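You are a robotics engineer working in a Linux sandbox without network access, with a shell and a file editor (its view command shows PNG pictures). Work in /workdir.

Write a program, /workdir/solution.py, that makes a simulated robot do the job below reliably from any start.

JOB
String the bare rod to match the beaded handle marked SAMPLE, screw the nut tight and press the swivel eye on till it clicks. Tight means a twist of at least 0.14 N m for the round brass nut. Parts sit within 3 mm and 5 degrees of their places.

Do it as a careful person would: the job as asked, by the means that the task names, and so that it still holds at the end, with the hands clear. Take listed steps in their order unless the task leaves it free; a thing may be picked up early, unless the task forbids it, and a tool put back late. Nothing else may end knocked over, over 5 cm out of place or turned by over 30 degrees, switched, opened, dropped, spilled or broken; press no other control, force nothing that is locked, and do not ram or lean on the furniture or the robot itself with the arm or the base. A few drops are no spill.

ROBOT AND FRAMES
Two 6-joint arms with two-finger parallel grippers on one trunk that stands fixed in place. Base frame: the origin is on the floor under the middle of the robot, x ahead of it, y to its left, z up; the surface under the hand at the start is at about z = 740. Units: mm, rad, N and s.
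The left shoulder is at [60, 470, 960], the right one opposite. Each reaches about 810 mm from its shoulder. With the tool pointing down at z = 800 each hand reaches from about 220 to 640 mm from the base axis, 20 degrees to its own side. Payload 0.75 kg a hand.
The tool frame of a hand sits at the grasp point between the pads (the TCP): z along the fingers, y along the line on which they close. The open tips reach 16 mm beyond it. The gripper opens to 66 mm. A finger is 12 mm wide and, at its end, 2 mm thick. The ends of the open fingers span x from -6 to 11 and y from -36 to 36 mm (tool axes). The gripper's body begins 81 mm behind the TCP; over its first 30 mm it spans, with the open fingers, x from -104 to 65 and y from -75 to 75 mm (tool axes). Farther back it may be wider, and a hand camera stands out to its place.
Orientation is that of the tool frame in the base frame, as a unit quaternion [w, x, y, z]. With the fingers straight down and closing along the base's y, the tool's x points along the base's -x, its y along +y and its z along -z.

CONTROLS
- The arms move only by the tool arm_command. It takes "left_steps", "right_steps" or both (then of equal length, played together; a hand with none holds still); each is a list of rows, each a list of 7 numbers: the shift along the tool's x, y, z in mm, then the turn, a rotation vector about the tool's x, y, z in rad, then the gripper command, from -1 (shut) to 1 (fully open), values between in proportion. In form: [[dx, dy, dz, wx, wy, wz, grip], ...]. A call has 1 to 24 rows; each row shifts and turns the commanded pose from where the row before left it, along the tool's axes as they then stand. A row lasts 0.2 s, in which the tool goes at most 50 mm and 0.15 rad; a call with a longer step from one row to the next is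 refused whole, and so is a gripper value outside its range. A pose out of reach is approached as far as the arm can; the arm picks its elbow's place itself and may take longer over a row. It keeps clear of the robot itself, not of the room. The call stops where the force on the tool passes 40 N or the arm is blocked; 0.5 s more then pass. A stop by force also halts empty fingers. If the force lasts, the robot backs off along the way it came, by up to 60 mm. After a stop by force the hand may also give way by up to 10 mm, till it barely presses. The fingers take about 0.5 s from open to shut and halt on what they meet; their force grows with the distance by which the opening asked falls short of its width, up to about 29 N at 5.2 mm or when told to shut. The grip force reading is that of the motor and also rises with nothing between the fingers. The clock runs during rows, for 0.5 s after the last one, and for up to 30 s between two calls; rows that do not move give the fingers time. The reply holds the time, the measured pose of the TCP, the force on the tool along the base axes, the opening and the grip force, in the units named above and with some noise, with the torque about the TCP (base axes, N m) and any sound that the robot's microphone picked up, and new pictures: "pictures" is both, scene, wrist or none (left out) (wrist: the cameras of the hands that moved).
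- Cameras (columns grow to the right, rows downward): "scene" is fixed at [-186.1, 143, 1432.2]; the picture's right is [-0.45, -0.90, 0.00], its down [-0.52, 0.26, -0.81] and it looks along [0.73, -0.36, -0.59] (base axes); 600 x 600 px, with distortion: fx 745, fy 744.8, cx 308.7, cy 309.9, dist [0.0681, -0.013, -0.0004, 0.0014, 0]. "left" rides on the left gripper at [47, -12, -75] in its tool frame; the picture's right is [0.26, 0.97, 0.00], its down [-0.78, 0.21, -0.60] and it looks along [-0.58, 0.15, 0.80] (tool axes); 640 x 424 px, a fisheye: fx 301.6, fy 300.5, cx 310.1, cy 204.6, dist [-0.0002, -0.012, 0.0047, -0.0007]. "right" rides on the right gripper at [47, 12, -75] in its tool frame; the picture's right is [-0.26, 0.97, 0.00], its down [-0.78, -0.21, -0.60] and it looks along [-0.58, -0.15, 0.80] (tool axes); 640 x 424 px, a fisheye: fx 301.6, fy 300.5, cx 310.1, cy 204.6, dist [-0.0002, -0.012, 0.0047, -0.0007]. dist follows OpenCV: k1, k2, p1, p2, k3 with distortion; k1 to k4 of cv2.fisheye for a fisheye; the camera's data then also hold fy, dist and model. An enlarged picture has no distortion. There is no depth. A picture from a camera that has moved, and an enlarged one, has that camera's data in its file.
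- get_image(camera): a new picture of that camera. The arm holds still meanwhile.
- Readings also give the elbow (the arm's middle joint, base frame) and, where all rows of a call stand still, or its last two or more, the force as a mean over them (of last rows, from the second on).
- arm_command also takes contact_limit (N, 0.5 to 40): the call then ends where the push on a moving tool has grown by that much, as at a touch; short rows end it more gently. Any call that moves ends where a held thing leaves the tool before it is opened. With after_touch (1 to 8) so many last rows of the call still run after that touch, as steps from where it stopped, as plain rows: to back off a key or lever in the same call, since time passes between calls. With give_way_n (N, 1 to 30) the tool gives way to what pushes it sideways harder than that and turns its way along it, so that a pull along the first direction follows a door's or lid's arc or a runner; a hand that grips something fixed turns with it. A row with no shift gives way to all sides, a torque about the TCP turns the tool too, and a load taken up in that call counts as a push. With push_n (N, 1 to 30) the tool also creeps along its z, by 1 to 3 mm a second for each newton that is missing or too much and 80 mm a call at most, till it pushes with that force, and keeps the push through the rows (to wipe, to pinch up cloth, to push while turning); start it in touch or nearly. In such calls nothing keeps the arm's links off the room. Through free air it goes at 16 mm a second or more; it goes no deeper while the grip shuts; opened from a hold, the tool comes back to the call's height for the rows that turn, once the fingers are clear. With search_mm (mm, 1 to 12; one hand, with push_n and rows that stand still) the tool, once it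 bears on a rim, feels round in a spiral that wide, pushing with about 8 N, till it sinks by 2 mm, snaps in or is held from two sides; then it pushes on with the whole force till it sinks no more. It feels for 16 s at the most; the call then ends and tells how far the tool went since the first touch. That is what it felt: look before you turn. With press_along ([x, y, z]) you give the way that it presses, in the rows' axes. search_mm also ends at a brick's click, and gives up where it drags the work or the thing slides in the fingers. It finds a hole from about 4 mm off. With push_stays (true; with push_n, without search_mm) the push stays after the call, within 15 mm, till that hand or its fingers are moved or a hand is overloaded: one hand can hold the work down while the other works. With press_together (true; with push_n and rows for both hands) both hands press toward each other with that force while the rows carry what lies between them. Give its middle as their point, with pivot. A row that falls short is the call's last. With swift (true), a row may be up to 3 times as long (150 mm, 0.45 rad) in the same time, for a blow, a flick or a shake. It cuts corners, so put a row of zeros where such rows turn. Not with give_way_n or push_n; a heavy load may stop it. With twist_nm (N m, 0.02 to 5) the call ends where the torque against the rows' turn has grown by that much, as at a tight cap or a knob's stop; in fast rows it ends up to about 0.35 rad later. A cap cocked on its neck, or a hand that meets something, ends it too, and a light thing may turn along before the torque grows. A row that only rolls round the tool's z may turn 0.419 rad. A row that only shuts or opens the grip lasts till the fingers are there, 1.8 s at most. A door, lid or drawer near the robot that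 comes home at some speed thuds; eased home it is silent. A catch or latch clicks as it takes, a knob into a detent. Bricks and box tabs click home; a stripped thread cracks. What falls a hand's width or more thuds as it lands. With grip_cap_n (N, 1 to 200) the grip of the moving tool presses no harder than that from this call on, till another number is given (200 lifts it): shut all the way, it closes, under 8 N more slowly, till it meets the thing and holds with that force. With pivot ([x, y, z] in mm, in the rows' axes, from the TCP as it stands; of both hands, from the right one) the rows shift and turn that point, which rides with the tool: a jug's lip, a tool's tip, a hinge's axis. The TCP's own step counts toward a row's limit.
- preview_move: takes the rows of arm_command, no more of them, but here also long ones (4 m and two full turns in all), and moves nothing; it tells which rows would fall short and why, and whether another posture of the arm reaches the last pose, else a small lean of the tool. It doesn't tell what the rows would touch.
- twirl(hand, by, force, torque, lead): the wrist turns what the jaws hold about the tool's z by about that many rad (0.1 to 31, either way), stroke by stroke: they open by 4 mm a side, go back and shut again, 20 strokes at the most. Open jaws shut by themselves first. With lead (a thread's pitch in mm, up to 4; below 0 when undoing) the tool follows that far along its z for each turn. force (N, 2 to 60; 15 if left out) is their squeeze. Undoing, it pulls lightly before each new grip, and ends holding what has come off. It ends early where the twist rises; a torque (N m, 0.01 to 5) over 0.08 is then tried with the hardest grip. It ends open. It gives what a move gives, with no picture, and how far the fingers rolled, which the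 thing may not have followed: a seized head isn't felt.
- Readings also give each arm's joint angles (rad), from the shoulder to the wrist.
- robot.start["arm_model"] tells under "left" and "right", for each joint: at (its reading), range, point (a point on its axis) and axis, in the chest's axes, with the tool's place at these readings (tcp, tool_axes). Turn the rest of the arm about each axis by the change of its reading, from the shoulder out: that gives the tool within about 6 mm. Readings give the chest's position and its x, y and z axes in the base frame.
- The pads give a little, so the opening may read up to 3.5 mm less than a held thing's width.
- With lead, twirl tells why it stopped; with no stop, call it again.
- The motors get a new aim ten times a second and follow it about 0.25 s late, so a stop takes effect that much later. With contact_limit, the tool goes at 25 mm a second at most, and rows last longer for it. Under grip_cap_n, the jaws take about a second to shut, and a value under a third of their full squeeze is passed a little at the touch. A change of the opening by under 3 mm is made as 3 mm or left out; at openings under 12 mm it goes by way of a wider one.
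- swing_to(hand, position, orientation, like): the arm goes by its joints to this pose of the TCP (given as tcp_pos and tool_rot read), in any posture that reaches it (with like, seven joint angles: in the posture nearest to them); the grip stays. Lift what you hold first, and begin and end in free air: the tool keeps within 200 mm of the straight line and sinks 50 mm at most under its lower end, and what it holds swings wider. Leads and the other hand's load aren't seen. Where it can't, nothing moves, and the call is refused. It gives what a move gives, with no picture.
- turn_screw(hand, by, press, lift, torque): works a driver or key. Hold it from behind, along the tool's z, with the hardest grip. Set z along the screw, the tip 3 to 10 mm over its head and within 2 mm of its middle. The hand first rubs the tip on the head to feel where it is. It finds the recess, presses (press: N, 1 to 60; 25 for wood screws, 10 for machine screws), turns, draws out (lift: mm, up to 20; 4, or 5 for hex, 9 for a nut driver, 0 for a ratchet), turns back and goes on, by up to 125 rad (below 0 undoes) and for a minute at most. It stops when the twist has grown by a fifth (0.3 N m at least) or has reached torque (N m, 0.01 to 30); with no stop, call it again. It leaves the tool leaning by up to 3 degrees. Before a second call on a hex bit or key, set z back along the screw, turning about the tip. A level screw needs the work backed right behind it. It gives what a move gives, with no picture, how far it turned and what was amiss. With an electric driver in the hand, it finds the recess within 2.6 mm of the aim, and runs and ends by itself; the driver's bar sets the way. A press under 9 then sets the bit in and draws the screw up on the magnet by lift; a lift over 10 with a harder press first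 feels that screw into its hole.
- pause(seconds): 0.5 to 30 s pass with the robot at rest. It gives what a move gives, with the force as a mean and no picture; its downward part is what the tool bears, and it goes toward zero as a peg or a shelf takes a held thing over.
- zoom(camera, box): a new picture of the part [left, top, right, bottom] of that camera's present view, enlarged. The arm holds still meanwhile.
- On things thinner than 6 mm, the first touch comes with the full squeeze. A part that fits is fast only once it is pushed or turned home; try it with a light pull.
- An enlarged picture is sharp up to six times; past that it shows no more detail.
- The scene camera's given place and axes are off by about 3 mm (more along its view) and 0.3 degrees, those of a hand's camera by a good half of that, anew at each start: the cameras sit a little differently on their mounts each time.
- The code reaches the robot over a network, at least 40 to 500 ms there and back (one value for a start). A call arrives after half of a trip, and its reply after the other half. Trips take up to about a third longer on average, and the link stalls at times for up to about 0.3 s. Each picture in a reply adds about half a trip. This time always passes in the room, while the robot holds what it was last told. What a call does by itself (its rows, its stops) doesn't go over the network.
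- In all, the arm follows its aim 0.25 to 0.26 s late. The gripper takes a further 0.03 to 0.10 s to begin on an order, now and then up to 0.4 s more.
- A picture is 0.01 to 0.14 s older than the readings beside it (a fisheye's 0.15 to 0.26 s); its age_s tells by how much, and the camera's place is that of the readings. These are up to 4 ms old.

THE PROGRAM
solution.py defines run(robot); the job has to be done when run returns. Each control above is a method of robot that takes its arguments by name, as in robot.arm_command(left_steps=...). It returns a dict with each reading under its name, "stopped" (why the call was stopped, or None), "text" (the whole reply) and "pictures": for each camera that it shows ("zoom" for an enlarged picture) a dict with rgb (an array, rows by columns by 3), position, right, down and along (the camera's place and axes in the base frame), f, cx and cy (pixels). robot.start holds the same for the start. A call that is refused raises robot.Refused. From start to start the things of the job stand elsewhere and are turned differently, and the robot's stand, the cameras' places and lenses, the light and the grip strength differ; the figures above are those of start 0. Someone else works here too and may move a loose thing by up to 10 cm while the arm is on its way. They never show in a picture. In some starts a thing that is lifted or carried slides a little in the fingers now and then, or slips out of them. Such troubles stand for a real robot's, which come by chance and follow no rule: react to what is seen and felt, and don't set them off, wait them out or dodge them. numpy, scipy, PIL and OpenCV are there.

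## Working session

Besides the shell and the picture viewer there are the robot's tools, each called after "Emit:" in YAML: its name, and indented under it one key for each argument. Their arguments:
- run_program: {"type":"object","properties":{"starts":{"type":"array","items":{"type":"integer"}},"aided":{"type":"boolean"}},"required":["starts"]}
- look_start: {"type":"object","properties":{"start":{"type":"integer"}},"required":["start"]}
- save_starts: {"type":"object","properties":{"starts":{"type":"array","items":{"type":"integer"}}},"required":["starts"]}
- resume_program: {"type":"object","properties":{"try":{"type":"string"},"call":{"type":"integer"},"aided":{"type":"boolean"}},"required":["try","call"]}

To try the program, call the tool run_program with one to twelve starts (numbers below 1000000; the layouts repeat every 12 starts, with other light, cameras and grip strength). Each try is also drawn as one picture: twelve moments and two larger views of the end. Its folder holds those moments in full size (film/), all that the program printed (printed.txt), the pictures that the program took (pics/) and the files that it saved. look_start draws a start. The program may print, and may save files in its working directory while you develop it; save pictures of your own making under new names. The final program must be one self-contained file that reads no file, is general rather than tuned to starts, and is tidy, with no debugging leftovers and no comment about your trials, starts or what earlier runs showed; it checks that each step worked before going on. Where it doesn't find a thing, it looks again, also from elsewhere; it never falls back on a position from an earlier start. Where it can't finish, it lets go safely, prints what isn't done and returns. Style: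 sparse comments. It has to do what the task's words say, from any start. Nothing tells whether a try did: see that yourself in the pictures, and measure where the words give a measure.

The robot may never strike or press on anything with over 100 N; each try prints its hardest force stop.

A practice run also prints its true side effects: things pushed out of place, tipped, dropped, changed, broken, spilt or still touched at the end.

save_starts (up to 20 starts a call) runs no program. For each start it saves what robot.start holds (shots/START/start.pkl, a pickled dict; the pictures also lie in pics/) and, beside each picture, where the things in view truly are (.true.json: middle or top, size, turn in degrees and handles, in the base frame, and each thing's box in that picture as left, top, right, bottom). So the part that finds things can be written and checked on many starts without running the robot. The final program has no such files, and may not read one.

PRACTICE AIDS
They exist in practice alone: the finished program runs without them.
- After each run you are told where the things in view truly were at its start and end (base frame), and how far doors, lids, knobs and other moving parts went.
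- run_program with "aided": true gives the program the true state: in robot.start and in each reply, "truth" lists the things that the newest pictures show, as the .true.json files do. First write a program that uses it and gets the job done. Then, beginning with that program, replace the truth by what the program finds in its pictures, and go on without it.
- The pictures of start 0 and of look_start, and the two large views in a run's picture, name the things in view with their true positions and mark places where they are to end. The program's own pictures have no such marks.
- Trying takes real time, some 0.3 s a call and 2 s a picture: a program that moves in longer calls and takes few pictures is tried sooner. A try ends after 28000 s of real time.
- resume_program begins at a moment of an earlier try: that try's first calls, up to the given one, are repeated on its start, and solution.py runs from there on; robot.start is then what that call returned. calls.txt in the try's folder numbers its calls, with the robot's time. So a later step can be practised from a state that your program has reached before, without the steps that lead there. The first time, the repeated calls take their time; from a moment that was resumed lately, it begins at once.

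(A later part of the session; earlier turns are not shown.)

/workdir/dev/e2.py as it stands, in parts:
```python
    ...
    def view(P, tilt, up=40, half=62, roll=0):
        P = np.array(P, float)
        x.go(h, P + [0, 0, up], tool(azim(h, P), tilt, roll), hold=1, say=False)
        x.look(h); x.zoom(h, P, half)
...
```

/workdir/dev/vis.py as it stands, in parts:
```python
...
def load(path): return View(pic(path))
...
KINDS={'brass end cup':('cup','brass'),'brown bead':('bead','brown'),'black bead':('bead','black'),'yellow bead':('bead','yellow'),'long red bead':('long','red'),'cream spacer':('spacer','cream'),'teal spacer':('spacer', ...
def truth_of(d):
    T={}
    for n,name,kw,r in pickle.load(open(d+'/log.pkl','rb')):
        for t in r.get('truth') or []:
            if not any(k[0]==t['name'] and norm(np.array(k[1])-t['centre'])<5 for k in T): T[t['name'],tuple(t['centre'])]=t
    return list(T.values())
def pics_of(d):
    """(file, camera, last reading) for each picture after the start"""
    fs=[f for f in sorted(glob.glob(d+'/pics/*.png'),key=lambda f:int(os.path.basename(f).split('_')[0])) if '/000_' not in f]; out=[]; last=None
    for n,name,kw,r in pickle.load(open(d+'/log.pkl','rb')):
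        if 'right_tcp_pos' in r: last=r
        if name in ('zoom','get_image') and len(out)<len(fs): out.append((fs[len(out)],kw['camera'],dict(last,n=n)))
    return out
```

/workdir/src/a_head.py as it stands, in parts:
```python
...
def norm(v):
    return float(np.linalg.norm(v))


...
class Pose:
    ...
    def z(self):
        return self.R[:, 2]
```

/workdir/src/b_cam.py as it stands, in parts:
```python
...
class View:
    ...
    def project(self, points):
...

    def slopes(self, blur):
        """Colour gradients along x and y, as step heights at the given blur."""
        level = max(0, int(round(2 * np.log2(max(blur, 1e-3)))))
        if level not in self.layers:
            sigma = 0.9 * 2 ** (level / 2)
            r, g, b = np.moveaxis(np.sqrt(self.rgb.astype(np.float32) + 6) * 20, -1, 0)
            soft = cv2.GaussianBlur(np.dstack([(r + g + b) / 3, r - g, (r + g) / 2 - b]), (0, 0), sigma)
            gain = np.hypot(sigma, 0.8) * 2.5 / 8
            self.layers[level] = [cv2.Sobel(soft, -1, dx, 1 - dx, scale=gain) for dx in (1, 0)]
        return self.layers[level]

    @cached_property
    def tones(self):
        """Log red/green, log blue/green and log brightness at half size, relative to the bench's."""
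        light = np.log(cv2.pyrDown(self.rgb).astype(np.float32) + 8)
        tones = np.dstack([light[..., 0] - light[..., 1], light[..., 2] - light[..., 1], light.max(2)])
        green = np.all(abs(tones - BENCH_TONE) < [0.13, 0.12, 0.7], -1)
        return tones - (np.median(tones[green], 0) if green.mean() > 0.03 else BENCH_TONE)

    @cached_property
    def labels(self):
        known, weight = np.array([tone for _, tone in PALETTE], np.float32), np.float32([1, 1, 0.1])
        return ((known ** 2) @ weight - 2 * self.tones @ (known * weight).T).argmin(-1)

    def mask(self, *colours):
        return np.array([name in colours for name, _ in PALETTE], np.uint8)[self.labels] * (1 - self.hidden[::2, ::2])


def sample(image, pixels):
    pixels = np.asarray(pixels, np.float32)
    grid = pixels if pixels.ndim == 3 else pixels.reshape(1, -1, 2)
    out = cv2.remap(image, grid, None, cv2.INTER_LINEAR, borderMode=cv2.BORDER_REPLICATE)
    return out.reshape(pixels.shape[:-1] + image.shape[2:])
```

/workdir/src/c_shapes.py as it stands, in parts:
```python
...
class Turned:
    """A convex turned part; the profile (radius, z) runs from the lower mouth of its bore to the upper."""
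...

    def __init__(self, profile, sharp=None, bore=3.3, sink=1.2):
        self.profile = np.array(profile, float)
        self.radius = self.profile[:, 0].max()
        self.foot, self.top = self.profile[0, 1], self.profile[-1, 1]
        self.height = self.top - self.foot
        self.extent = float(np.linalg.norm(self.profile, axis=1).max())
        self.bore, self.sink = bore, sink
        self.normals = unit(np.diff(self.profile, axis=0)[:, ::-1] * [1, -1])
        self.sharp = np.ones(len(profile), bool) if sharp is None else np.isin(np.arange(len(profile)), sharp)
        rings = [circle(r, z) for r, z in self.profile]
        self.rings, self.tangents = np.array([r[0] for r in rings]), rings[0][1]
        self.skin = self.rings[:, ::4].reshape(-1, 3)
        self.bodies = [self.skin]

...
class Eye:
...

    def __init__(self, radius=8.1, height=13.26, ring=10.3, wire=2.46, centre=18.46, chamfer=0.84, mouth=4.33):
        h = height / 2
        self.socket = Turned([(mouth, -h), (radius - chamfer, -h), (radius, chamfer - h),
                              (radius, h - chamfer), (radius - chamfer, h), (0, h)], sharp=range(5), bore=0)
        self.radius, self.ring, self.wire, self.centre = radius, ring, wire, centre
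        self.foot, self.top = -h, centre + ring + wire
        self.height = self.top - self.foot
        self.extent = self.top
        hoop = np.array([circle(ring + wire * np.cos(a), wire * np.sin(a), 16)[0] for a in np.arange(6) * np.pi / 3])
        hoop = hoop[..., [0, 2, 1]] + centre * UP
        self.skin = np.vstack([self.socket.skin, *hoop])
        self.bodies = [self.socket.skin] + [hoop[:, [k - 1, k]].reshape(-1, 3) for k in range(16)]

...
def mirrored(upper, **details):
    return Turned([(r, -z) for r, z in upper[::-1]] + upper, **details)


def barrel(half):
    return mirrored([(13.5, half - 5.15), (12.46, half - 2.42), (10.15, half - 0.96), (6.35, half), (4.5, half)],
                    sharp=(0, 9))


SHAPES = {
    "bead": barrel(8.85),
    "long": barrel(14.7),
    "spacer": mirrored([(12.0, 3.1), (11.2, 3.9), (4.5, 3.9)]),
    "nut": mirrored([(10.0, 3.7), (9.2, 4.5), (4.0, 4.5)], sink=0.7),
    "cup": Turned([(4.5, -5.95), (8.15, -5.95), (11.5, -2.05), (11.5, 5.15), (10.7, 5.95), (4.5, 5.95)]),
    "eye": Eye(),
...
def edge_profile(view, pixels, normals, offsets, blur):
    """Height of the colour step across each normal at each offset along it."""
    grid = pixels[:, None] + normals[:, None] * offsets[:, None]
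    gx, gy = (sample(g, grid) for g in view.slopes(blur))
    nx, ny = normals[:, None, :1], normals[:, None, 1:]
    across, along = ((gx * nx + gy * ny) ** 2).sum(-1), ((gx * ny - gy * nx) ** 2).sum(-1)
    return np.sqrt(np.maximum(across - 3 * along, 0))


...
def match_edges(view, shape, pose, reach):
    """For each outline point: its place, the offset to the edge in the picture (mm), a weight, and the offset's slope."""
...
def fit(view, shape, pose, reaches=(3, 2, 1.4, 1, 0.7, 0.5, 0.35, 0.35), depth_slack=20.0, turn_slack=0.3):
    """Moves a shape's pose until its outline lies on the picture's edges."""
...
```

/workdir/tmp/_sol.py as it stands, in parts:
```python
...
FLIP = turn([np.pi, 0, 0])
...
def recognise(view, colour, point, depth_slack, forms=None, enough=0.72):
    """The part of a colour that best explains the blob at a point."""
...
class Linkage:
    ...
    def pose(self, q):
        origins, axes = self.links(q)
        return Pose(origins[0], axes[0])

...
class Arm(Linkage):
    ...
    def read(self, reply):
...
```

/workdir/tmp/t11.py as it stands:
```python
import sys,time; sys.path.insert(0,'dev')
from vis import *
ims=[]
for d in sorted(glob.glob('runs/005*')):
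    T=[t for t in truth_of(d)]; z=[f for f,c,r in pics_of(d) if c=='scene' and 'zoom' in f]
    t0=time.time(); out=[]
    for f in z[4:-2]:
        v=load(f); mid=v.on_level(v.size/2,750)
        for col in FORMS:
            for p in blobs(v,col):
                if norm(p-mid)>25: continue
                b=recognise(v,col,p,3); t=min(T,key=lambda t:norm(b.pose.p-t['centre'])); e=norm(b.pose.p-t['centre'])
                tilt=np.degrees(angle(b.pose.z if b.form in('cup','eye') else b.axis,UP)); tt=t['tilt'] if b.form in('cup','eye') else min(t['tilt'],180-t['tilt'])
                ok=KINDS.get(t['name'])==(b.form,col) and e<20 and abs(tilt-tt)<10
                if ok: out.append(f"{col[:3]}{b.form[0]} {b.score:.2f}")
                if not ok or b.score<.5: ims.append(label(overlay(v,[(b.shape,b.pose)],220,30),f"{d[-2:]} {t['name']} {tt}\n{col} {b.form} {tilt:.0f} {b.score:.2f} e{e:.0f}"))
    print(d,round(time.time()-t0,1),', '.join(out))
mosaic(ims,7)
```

View /workdir/tmp/a.png

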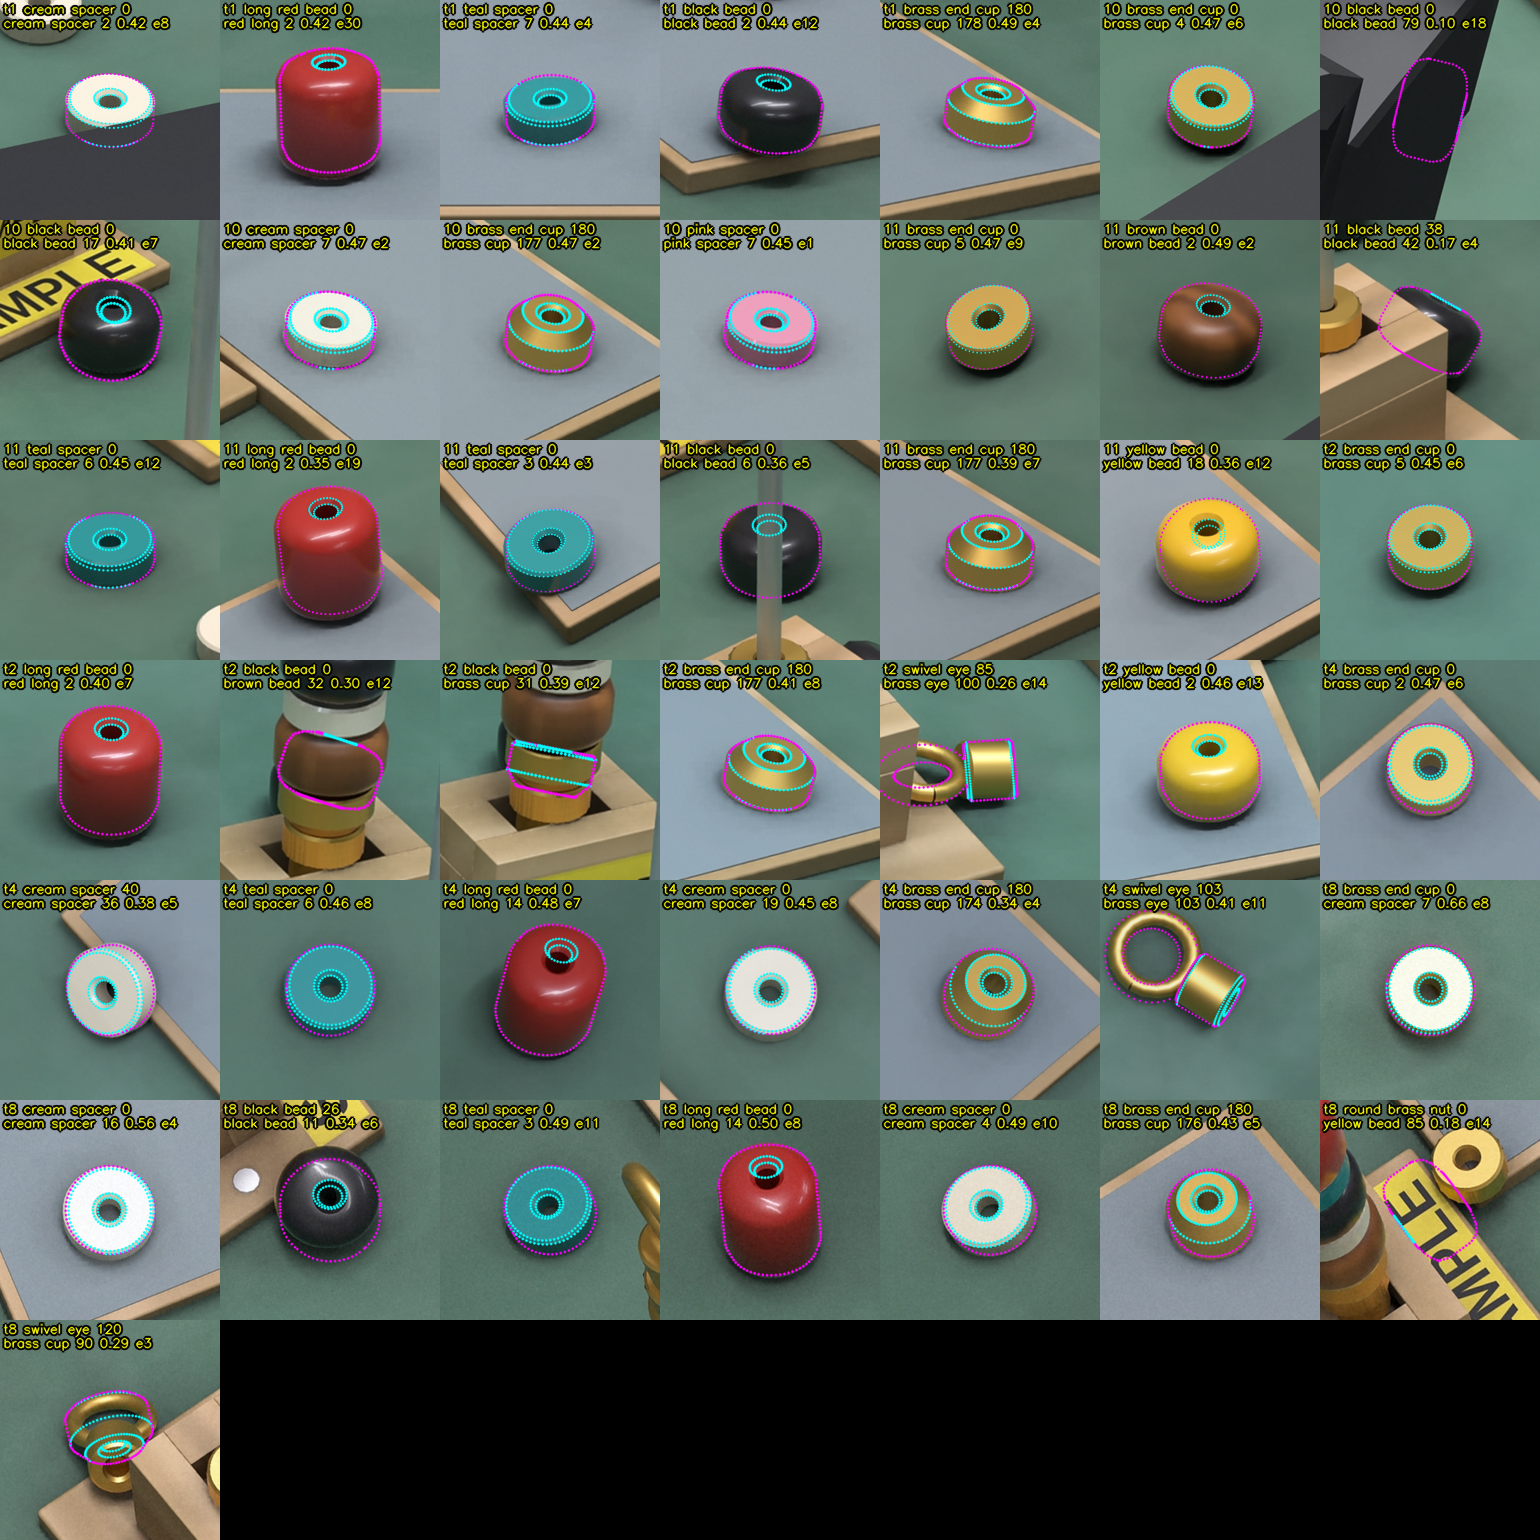

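```bash
cd /workdir && cat > tmp/t12.py <<'EOF'
import sys,time; sys.path.insert(0,'dev')
from vis import *
from scipy.optimize import minimize
D={}
for d in sorted(glob.glob('runs/005*')):
    T=[t for t in truth_of(d) if t['name'] in KINDS]; z=[f for f,c,r in pics_of(d) if c=='scene' and 'zoom' in f]
    for f in z[4:-2]:
        v=load(f); t=min(T,key=lambda t:norm(v.project(np.array(t['centre']))-v.size/2)); k,col=KINDS[t['name']]
        if t['tilt'] not in (0,180,103) or norm(v.project(np.array(t['centre']))-v.size/2)>100: continue
        b=recognise(v,col,np.array(t['centre']),.3,[k],enough=0.05)
        if b.score<.3: continue
        p=b.pose
        if k!='eye': p=Pose(p.p,FLIP if t['tilt']==180 else None)
        D.setdefault(k,[]).append([v,p,col,d[-2:]])
def fitall(k,s,tol=.2):
    out=[]
    for e in D[k]:
        v,p=e[:2]; p=fit(v,s,p,(1.2,.8,.6),.05,.003 if k!='eye' else .1); _,o,w,_=match_edges(v,s,p,3*tol); out.append((np.mean(w*np.exp(-.5*(o/tol)**2)),p))
    return out
M=dict(bead=([13.8,9,5.15,1.04,2.42,3.35,.96,7.15],lambda r,h,a,b,c,d,e,f:mirrored([(r,h-a),(r-b,h-c),(r-d,h-e),(r-f,h),(4.5,h)],sharp=(0,9))),
 long=([13.8,15,5.15,1.04,2.42,3.35,.96,7.15],lambda r,h,a,b,c,d,e,f:mirrored([(r,h-a),(r-b,h-c),(r-d,h-e),(r-f,h),(4.5,h)],sharp=(0,9))),
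 spacer=([12.4,4,.8,4.5,3.3],lambda r,h,c,m,b:mirrored([(r,h-c),(r-c,h),(m,h)],bore=b)),
 nut=([10,4.5,.8,4,3.3],lambda r,h,c,m,b:mirrored([(r,h-c),(r-c,h),(m,h)],sink=.7,bore=b)),
 cup=([11.9,6,8.3,2,.8,4.5],lambda r,h,a,b,c,m:Turned([(m,-h),(a,-h),(r,-b),(r,h-c),(r-c,h),(m,h)])),
 eye=([8.1,13.26,10.3,2.46,18.46,.84,4.33],Eye))
for k in sys.argv[1:]:
    x,make=M[k]; x=np.array(x,float)
    for tol in (.35,.2):
        r=minimize(lambda x:-np.mean([a for a,p in fitall(k,make(*x),tol)]),x,method='Nelder-Mead',options=dict(initial_simplex=np.vstack([x,x+np.eye(len(x))*tol]),maxfev=130)); x=r.x
        for e,(a,p) in zip(D[k],fitall(k,make(*x))): e[1]=p
    print(k,len(D[k]),x,round(r.fun,3),' '.join(f"{e[3]}{e[2][:2]}:{a:.2f}" for e,(a,p) in zip(D[k],fitall(k,make(*x)))),flush=True)
    print('   scale',' '.join(f"{e[3]}{e[2][:2]}:{norm(e[1].p-e[0].pose.p)/norm(fit(e[0],make(*x),e[1],(1,.8,.6,.5,.5),300,.003).p-e[0].pose.p):.3f}" for e in D[k]))
EOF
(python3 tmp/t12.py bead nut eye > tmp/o1.txt & python3 tmp/t12.py long spacer cup > tmp/o2.txt; wait); cat tmp/o1.txt tmp/o2.txt
```

```text
bead 23 [13.84  9.19  5.1   1.02  2.43  3.44  0.94  7.28] -0.793 t1br:0.84 t1bl:0.70 t1bl:0.79 t1br:0.85 t1ye:0.86 10br:0.70 10bl:0.73 10br:0.83 11br:0.83 11bl:0.53 11br:0.83 11ye:0.87 t2br:0.82 t2bl:0.80 t2br:0.84 t2ye:0.87 t4br:0.78 t4bl:0.73 t4br:0.75 t8br:0.80 t8bl:0.76 t8br:0.86 t8ye:0.85
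   scale t1br:1.000 t1bl:0.998 t1bl:0.994 t1br:0.997 t1ye:0.995 10br:1.000 10bl:0.997 10br:0.998 11br:1.006 11bl:1.002 11br:1.004 11ye:1.003 t2br:1.005 t2bl:1.003 t2br:1.004 t2ye:0.999 t4br:1.005 t4bl:1.003 t4br:1.007 t8br:1.000 t8bl:1.000 t8br:1.003 t8ye:1.000
nut 5 [10.04  4.53  0.83  3.97  3.38] -0.872 t1br:0.82 10br:0.91 11br:0.89 t2br:0.87 t4br:0.86
   scale t1br:0.996 10br:0.999 11br:1.003 t2br:1.001 t4br:1.005
eye 2 [ 8.08 13.11 10.46  2.46 18.09  0.91  4.31] -0.812 t1br:0.79 11br:0.83
   scale t1br:0.999 11br:1.000bash:  2287 Killed                     python3 tmp/t12.py long spacer cup > tmp/o2.txt
```

```bash
cd /workdir && free -m | head -2; python3 - <<'EOF'
s=open('src/b_cam.py').read()
i=s.index('    def slopes'); j=s.index('    @cached_property\n    def tones')
s=s[:i]+'''    @cached_property
    def pyramid(self):
        r, g, b = np.moveaxis(np.sqrt(self.rgb.astype(np.float32) + 6) * 20, -1, 0)
        layers = [np.dstack([(r + g + b) / 3, r - g, (r + g) / 2 - b])]
        for _ in range(3):
            layers.append(cv2.pyrDown(layers[-1]))
        return layers

    def slopes(self, pixels, blur):
        """Colour gradients along x and y, as step heights at the given blur."""
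        level = max(0, int(round(2 * np.log2(blur))))
        octave = min(max(level - 1, 0) // 2, 3)
        if level not in self.layers:
            sigma = 0.9 * 2 ** (level / 2 - octave)
            soft = cv2.GaussianBlur(self.pyramid[octave], (0, 0), sigma)
            self.layers[level] = [cv2.Sobel(soft, -1, dx, 1 - dx, scale=np.hypot(sigma, 0.8) * 2.5 / 8) for dx in (1, 0)]
        return [sample(layer, pixels / 2 ** octave) for layer in self.layers[level]]

'''+s[j:]
open('src/b_cam.py','w').write(s)
s=open('src/c_shapes.py').read()
s=s.replace("gx, gy = (sample(g, grid) for g in view.slopes(blur))","gx, gy = view.slopes(grid, blur)")
open('src/c_shapes.py','w').write(s)
EOF
(python3 tmp/t12.py long cup > tmp/o1.txt & python3 tmp/t12.py spacer > tmp/o2.txt; wait); cat tmp/o1.txt tmp/o2.txt
```

```text
               total        used        free      shared  buff/cache   available
Mem:            3984         322        3663          13         216        3662
long 6 [13.81 15.14  5.25  0.98  2.41  3.4   0.87  7.39] -0.823 t1re:0.85 10re:0.85 11re:0.82 t2re:0.83 t4re:0.79 t8re:0.79
   scale t1re:0.998 10re:0.998 11re:1.005 t2re:1.002 t4re:1.003 t8re:0.999
cup 10 [11.96  6.04  8.48  1.99  0.48  4.65] -0.883 t1br:0.85 10br:0.88 10br:0.89 11br:0.91 11br:0.90 t2br:0.90 t2br:0.90 t4br:0.79 t4br:0.89 t8br:0.91
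   scale t1br:0.994 10br:1.001 10br:0.997 11br:1.005 11br:1.000 t2br:1.005 t2br:1.000 t4br:1.004 t4br:1.004 t8br:0.998bash:  2319 Killed                     python3 tmp/t12.py spacer > tmp/o2.txt
```

```bash
cd /workdir && cat /sys/fs/cgroup/memory.max /sys/fs/cgroup/memory/memory.limit_in_bytes 2>/dev/null; /usr/bin/time -v python3 tmp/t12.py spacer 2>&1 | grep -E 'spacer|scale|Maximum res|Elapsed' || python3 tmp/t12.py spacer
```

```text
9223372036854771712
spacer 21 [12.5   3.98  0.81  4.66  3.39] -0.842 t1cr:0.67 t1te:0.81 t1te:0.81 t1cr:0.90 10cr:0.89 10te:0.83 10te:0.87 10cr:0.89 10pi:0.86 11cr:0.88 11te:0.88 11te:0.88 11cr:0.84 t2cr:0.87 t2te:0.83 t2cr:0.89 t4te:0.83 t4cr:0.80 t8cr:0.86 t8te:0.81 t8cr:0.78
   scale t1cr:1.000 t1te:0.994 t1te:0.995 t1cr:1.001 10cr:1.000 10te:0.997 10te:0.998 10cr:1.000 10pi:0.999 11cr:1.005 11te:1.001 11te:1.003 11cr:1.005 t2cr:1.002 t2te:0.999 t2cr:1.005 t4te:1.004 t4cr:1.003 t8cr:0.998 t8te:0.998 t8cr:0.999
```

```bash
cd /workdir && python3 - <<'EOF'
s=open('src/c_shapes.py').read()
s=s.replace('bore=3.3, sink=1.2','bore=3.4, sink=1.25')
s=s.replace('radius=8.1, height=13.26, ring=10.3, wire=2.46, centre=18.46, chamfer=0.84, mouth=4.33','radius=8.05, height=13.1, ring=10.45, wire=2.48, centre=18.1, chamfer=0.85, mouth=4.3')
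s=s.replace('''[(13.5, half - 5.15), (12.46, half - 2.42), (10.15, half - 0.96), (6.35, half), (4.5, half)]''','''[(13.8, half - 5.15), (12.8, half - 2.42), (10.4, half - 0.92), (6.5, half), (4.6, half)]''')
s=s.replace('barrel(8.85)','barrel(9.12)').replace('barrel(14.7)','barrel(15.1)')
s=s.replace('[(12.0, 3.1), (11.2, 3.9), (4.5, 3.9)]','[(12.5, 3.2), (11.7, 4.0), (4.65, 4.0)]')
s=s.replace('[(4.5, -5.95), (8.15, -5.95), (11.5, -2.05), (11.5, 5.15), (10.7, 5.95), (4.5, 5.95)]','[(4.65, -6), (8.5, -6), (12, -2), (12, 5.45), (11.45, 6), (4.65, 6)]')
open('src/c_shapes.py','w').write(s)
EOF
cat >> tmp/t11.py <<'EOF'
import resource; print(resource.getrusage(resource.RUSAGE_SELF).ru_maxrss/1000,'MB')
EOF
python3 tmp/t11.py
```

```text
runs/005_start1 4.4 brob 0.88, cres 0.62, blab 0.69, teas 0.64, teas 0.78, blab 0.76, cres 0.80, brob 0.87, brac 0.85, bran 0.75, brae 0.71, yelb 0.70
runs/005_start10 2.6 brac 0.85, brob 0.73, cres 0.85, teas 0.78, redl 0.84, teas 0.78, blab 0.73, cres 0.59, brob 0.84, brac 0.90, bran 0.88, brae 0.77, pins 0.59
runs/005_start11 2.9 brac 0.89, brob 0.79, cres 0.85, blab 0.21, teas 0.78, redl 0.52, teas 0.86, blab 0.59, cres 0.83, brob 0.85, brac 0.87, bran 0.87, brae 0.76
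runs/005_start2 6.0 brac 0.87, brob 0.81, cres 0.60, blab 0.77, teas 0.80, redl 0.71, teas 0.78, cres 0.90, brob 0.86, brac 0.89, bran 0.88, brae 0.34, yelb 0.65
runs/005_start4 4.0 brac 0.77, brob 0.78, cres 0.76, blab 0.64, teas 0.85, redl 0.80, blab 0.74, cres 0.80, brob 0.72, brac 0.89, bran 0.83, brae 0.39, yelb 0.73
runs/005_start8 3.7 brob 0.76, cres 0.86, teas 0.77, redl 0.83, blab 0.79, cres 0.75, brob 0.78, brac 0.92, bran 0.75, yelb 0.79
141.548 MB
```

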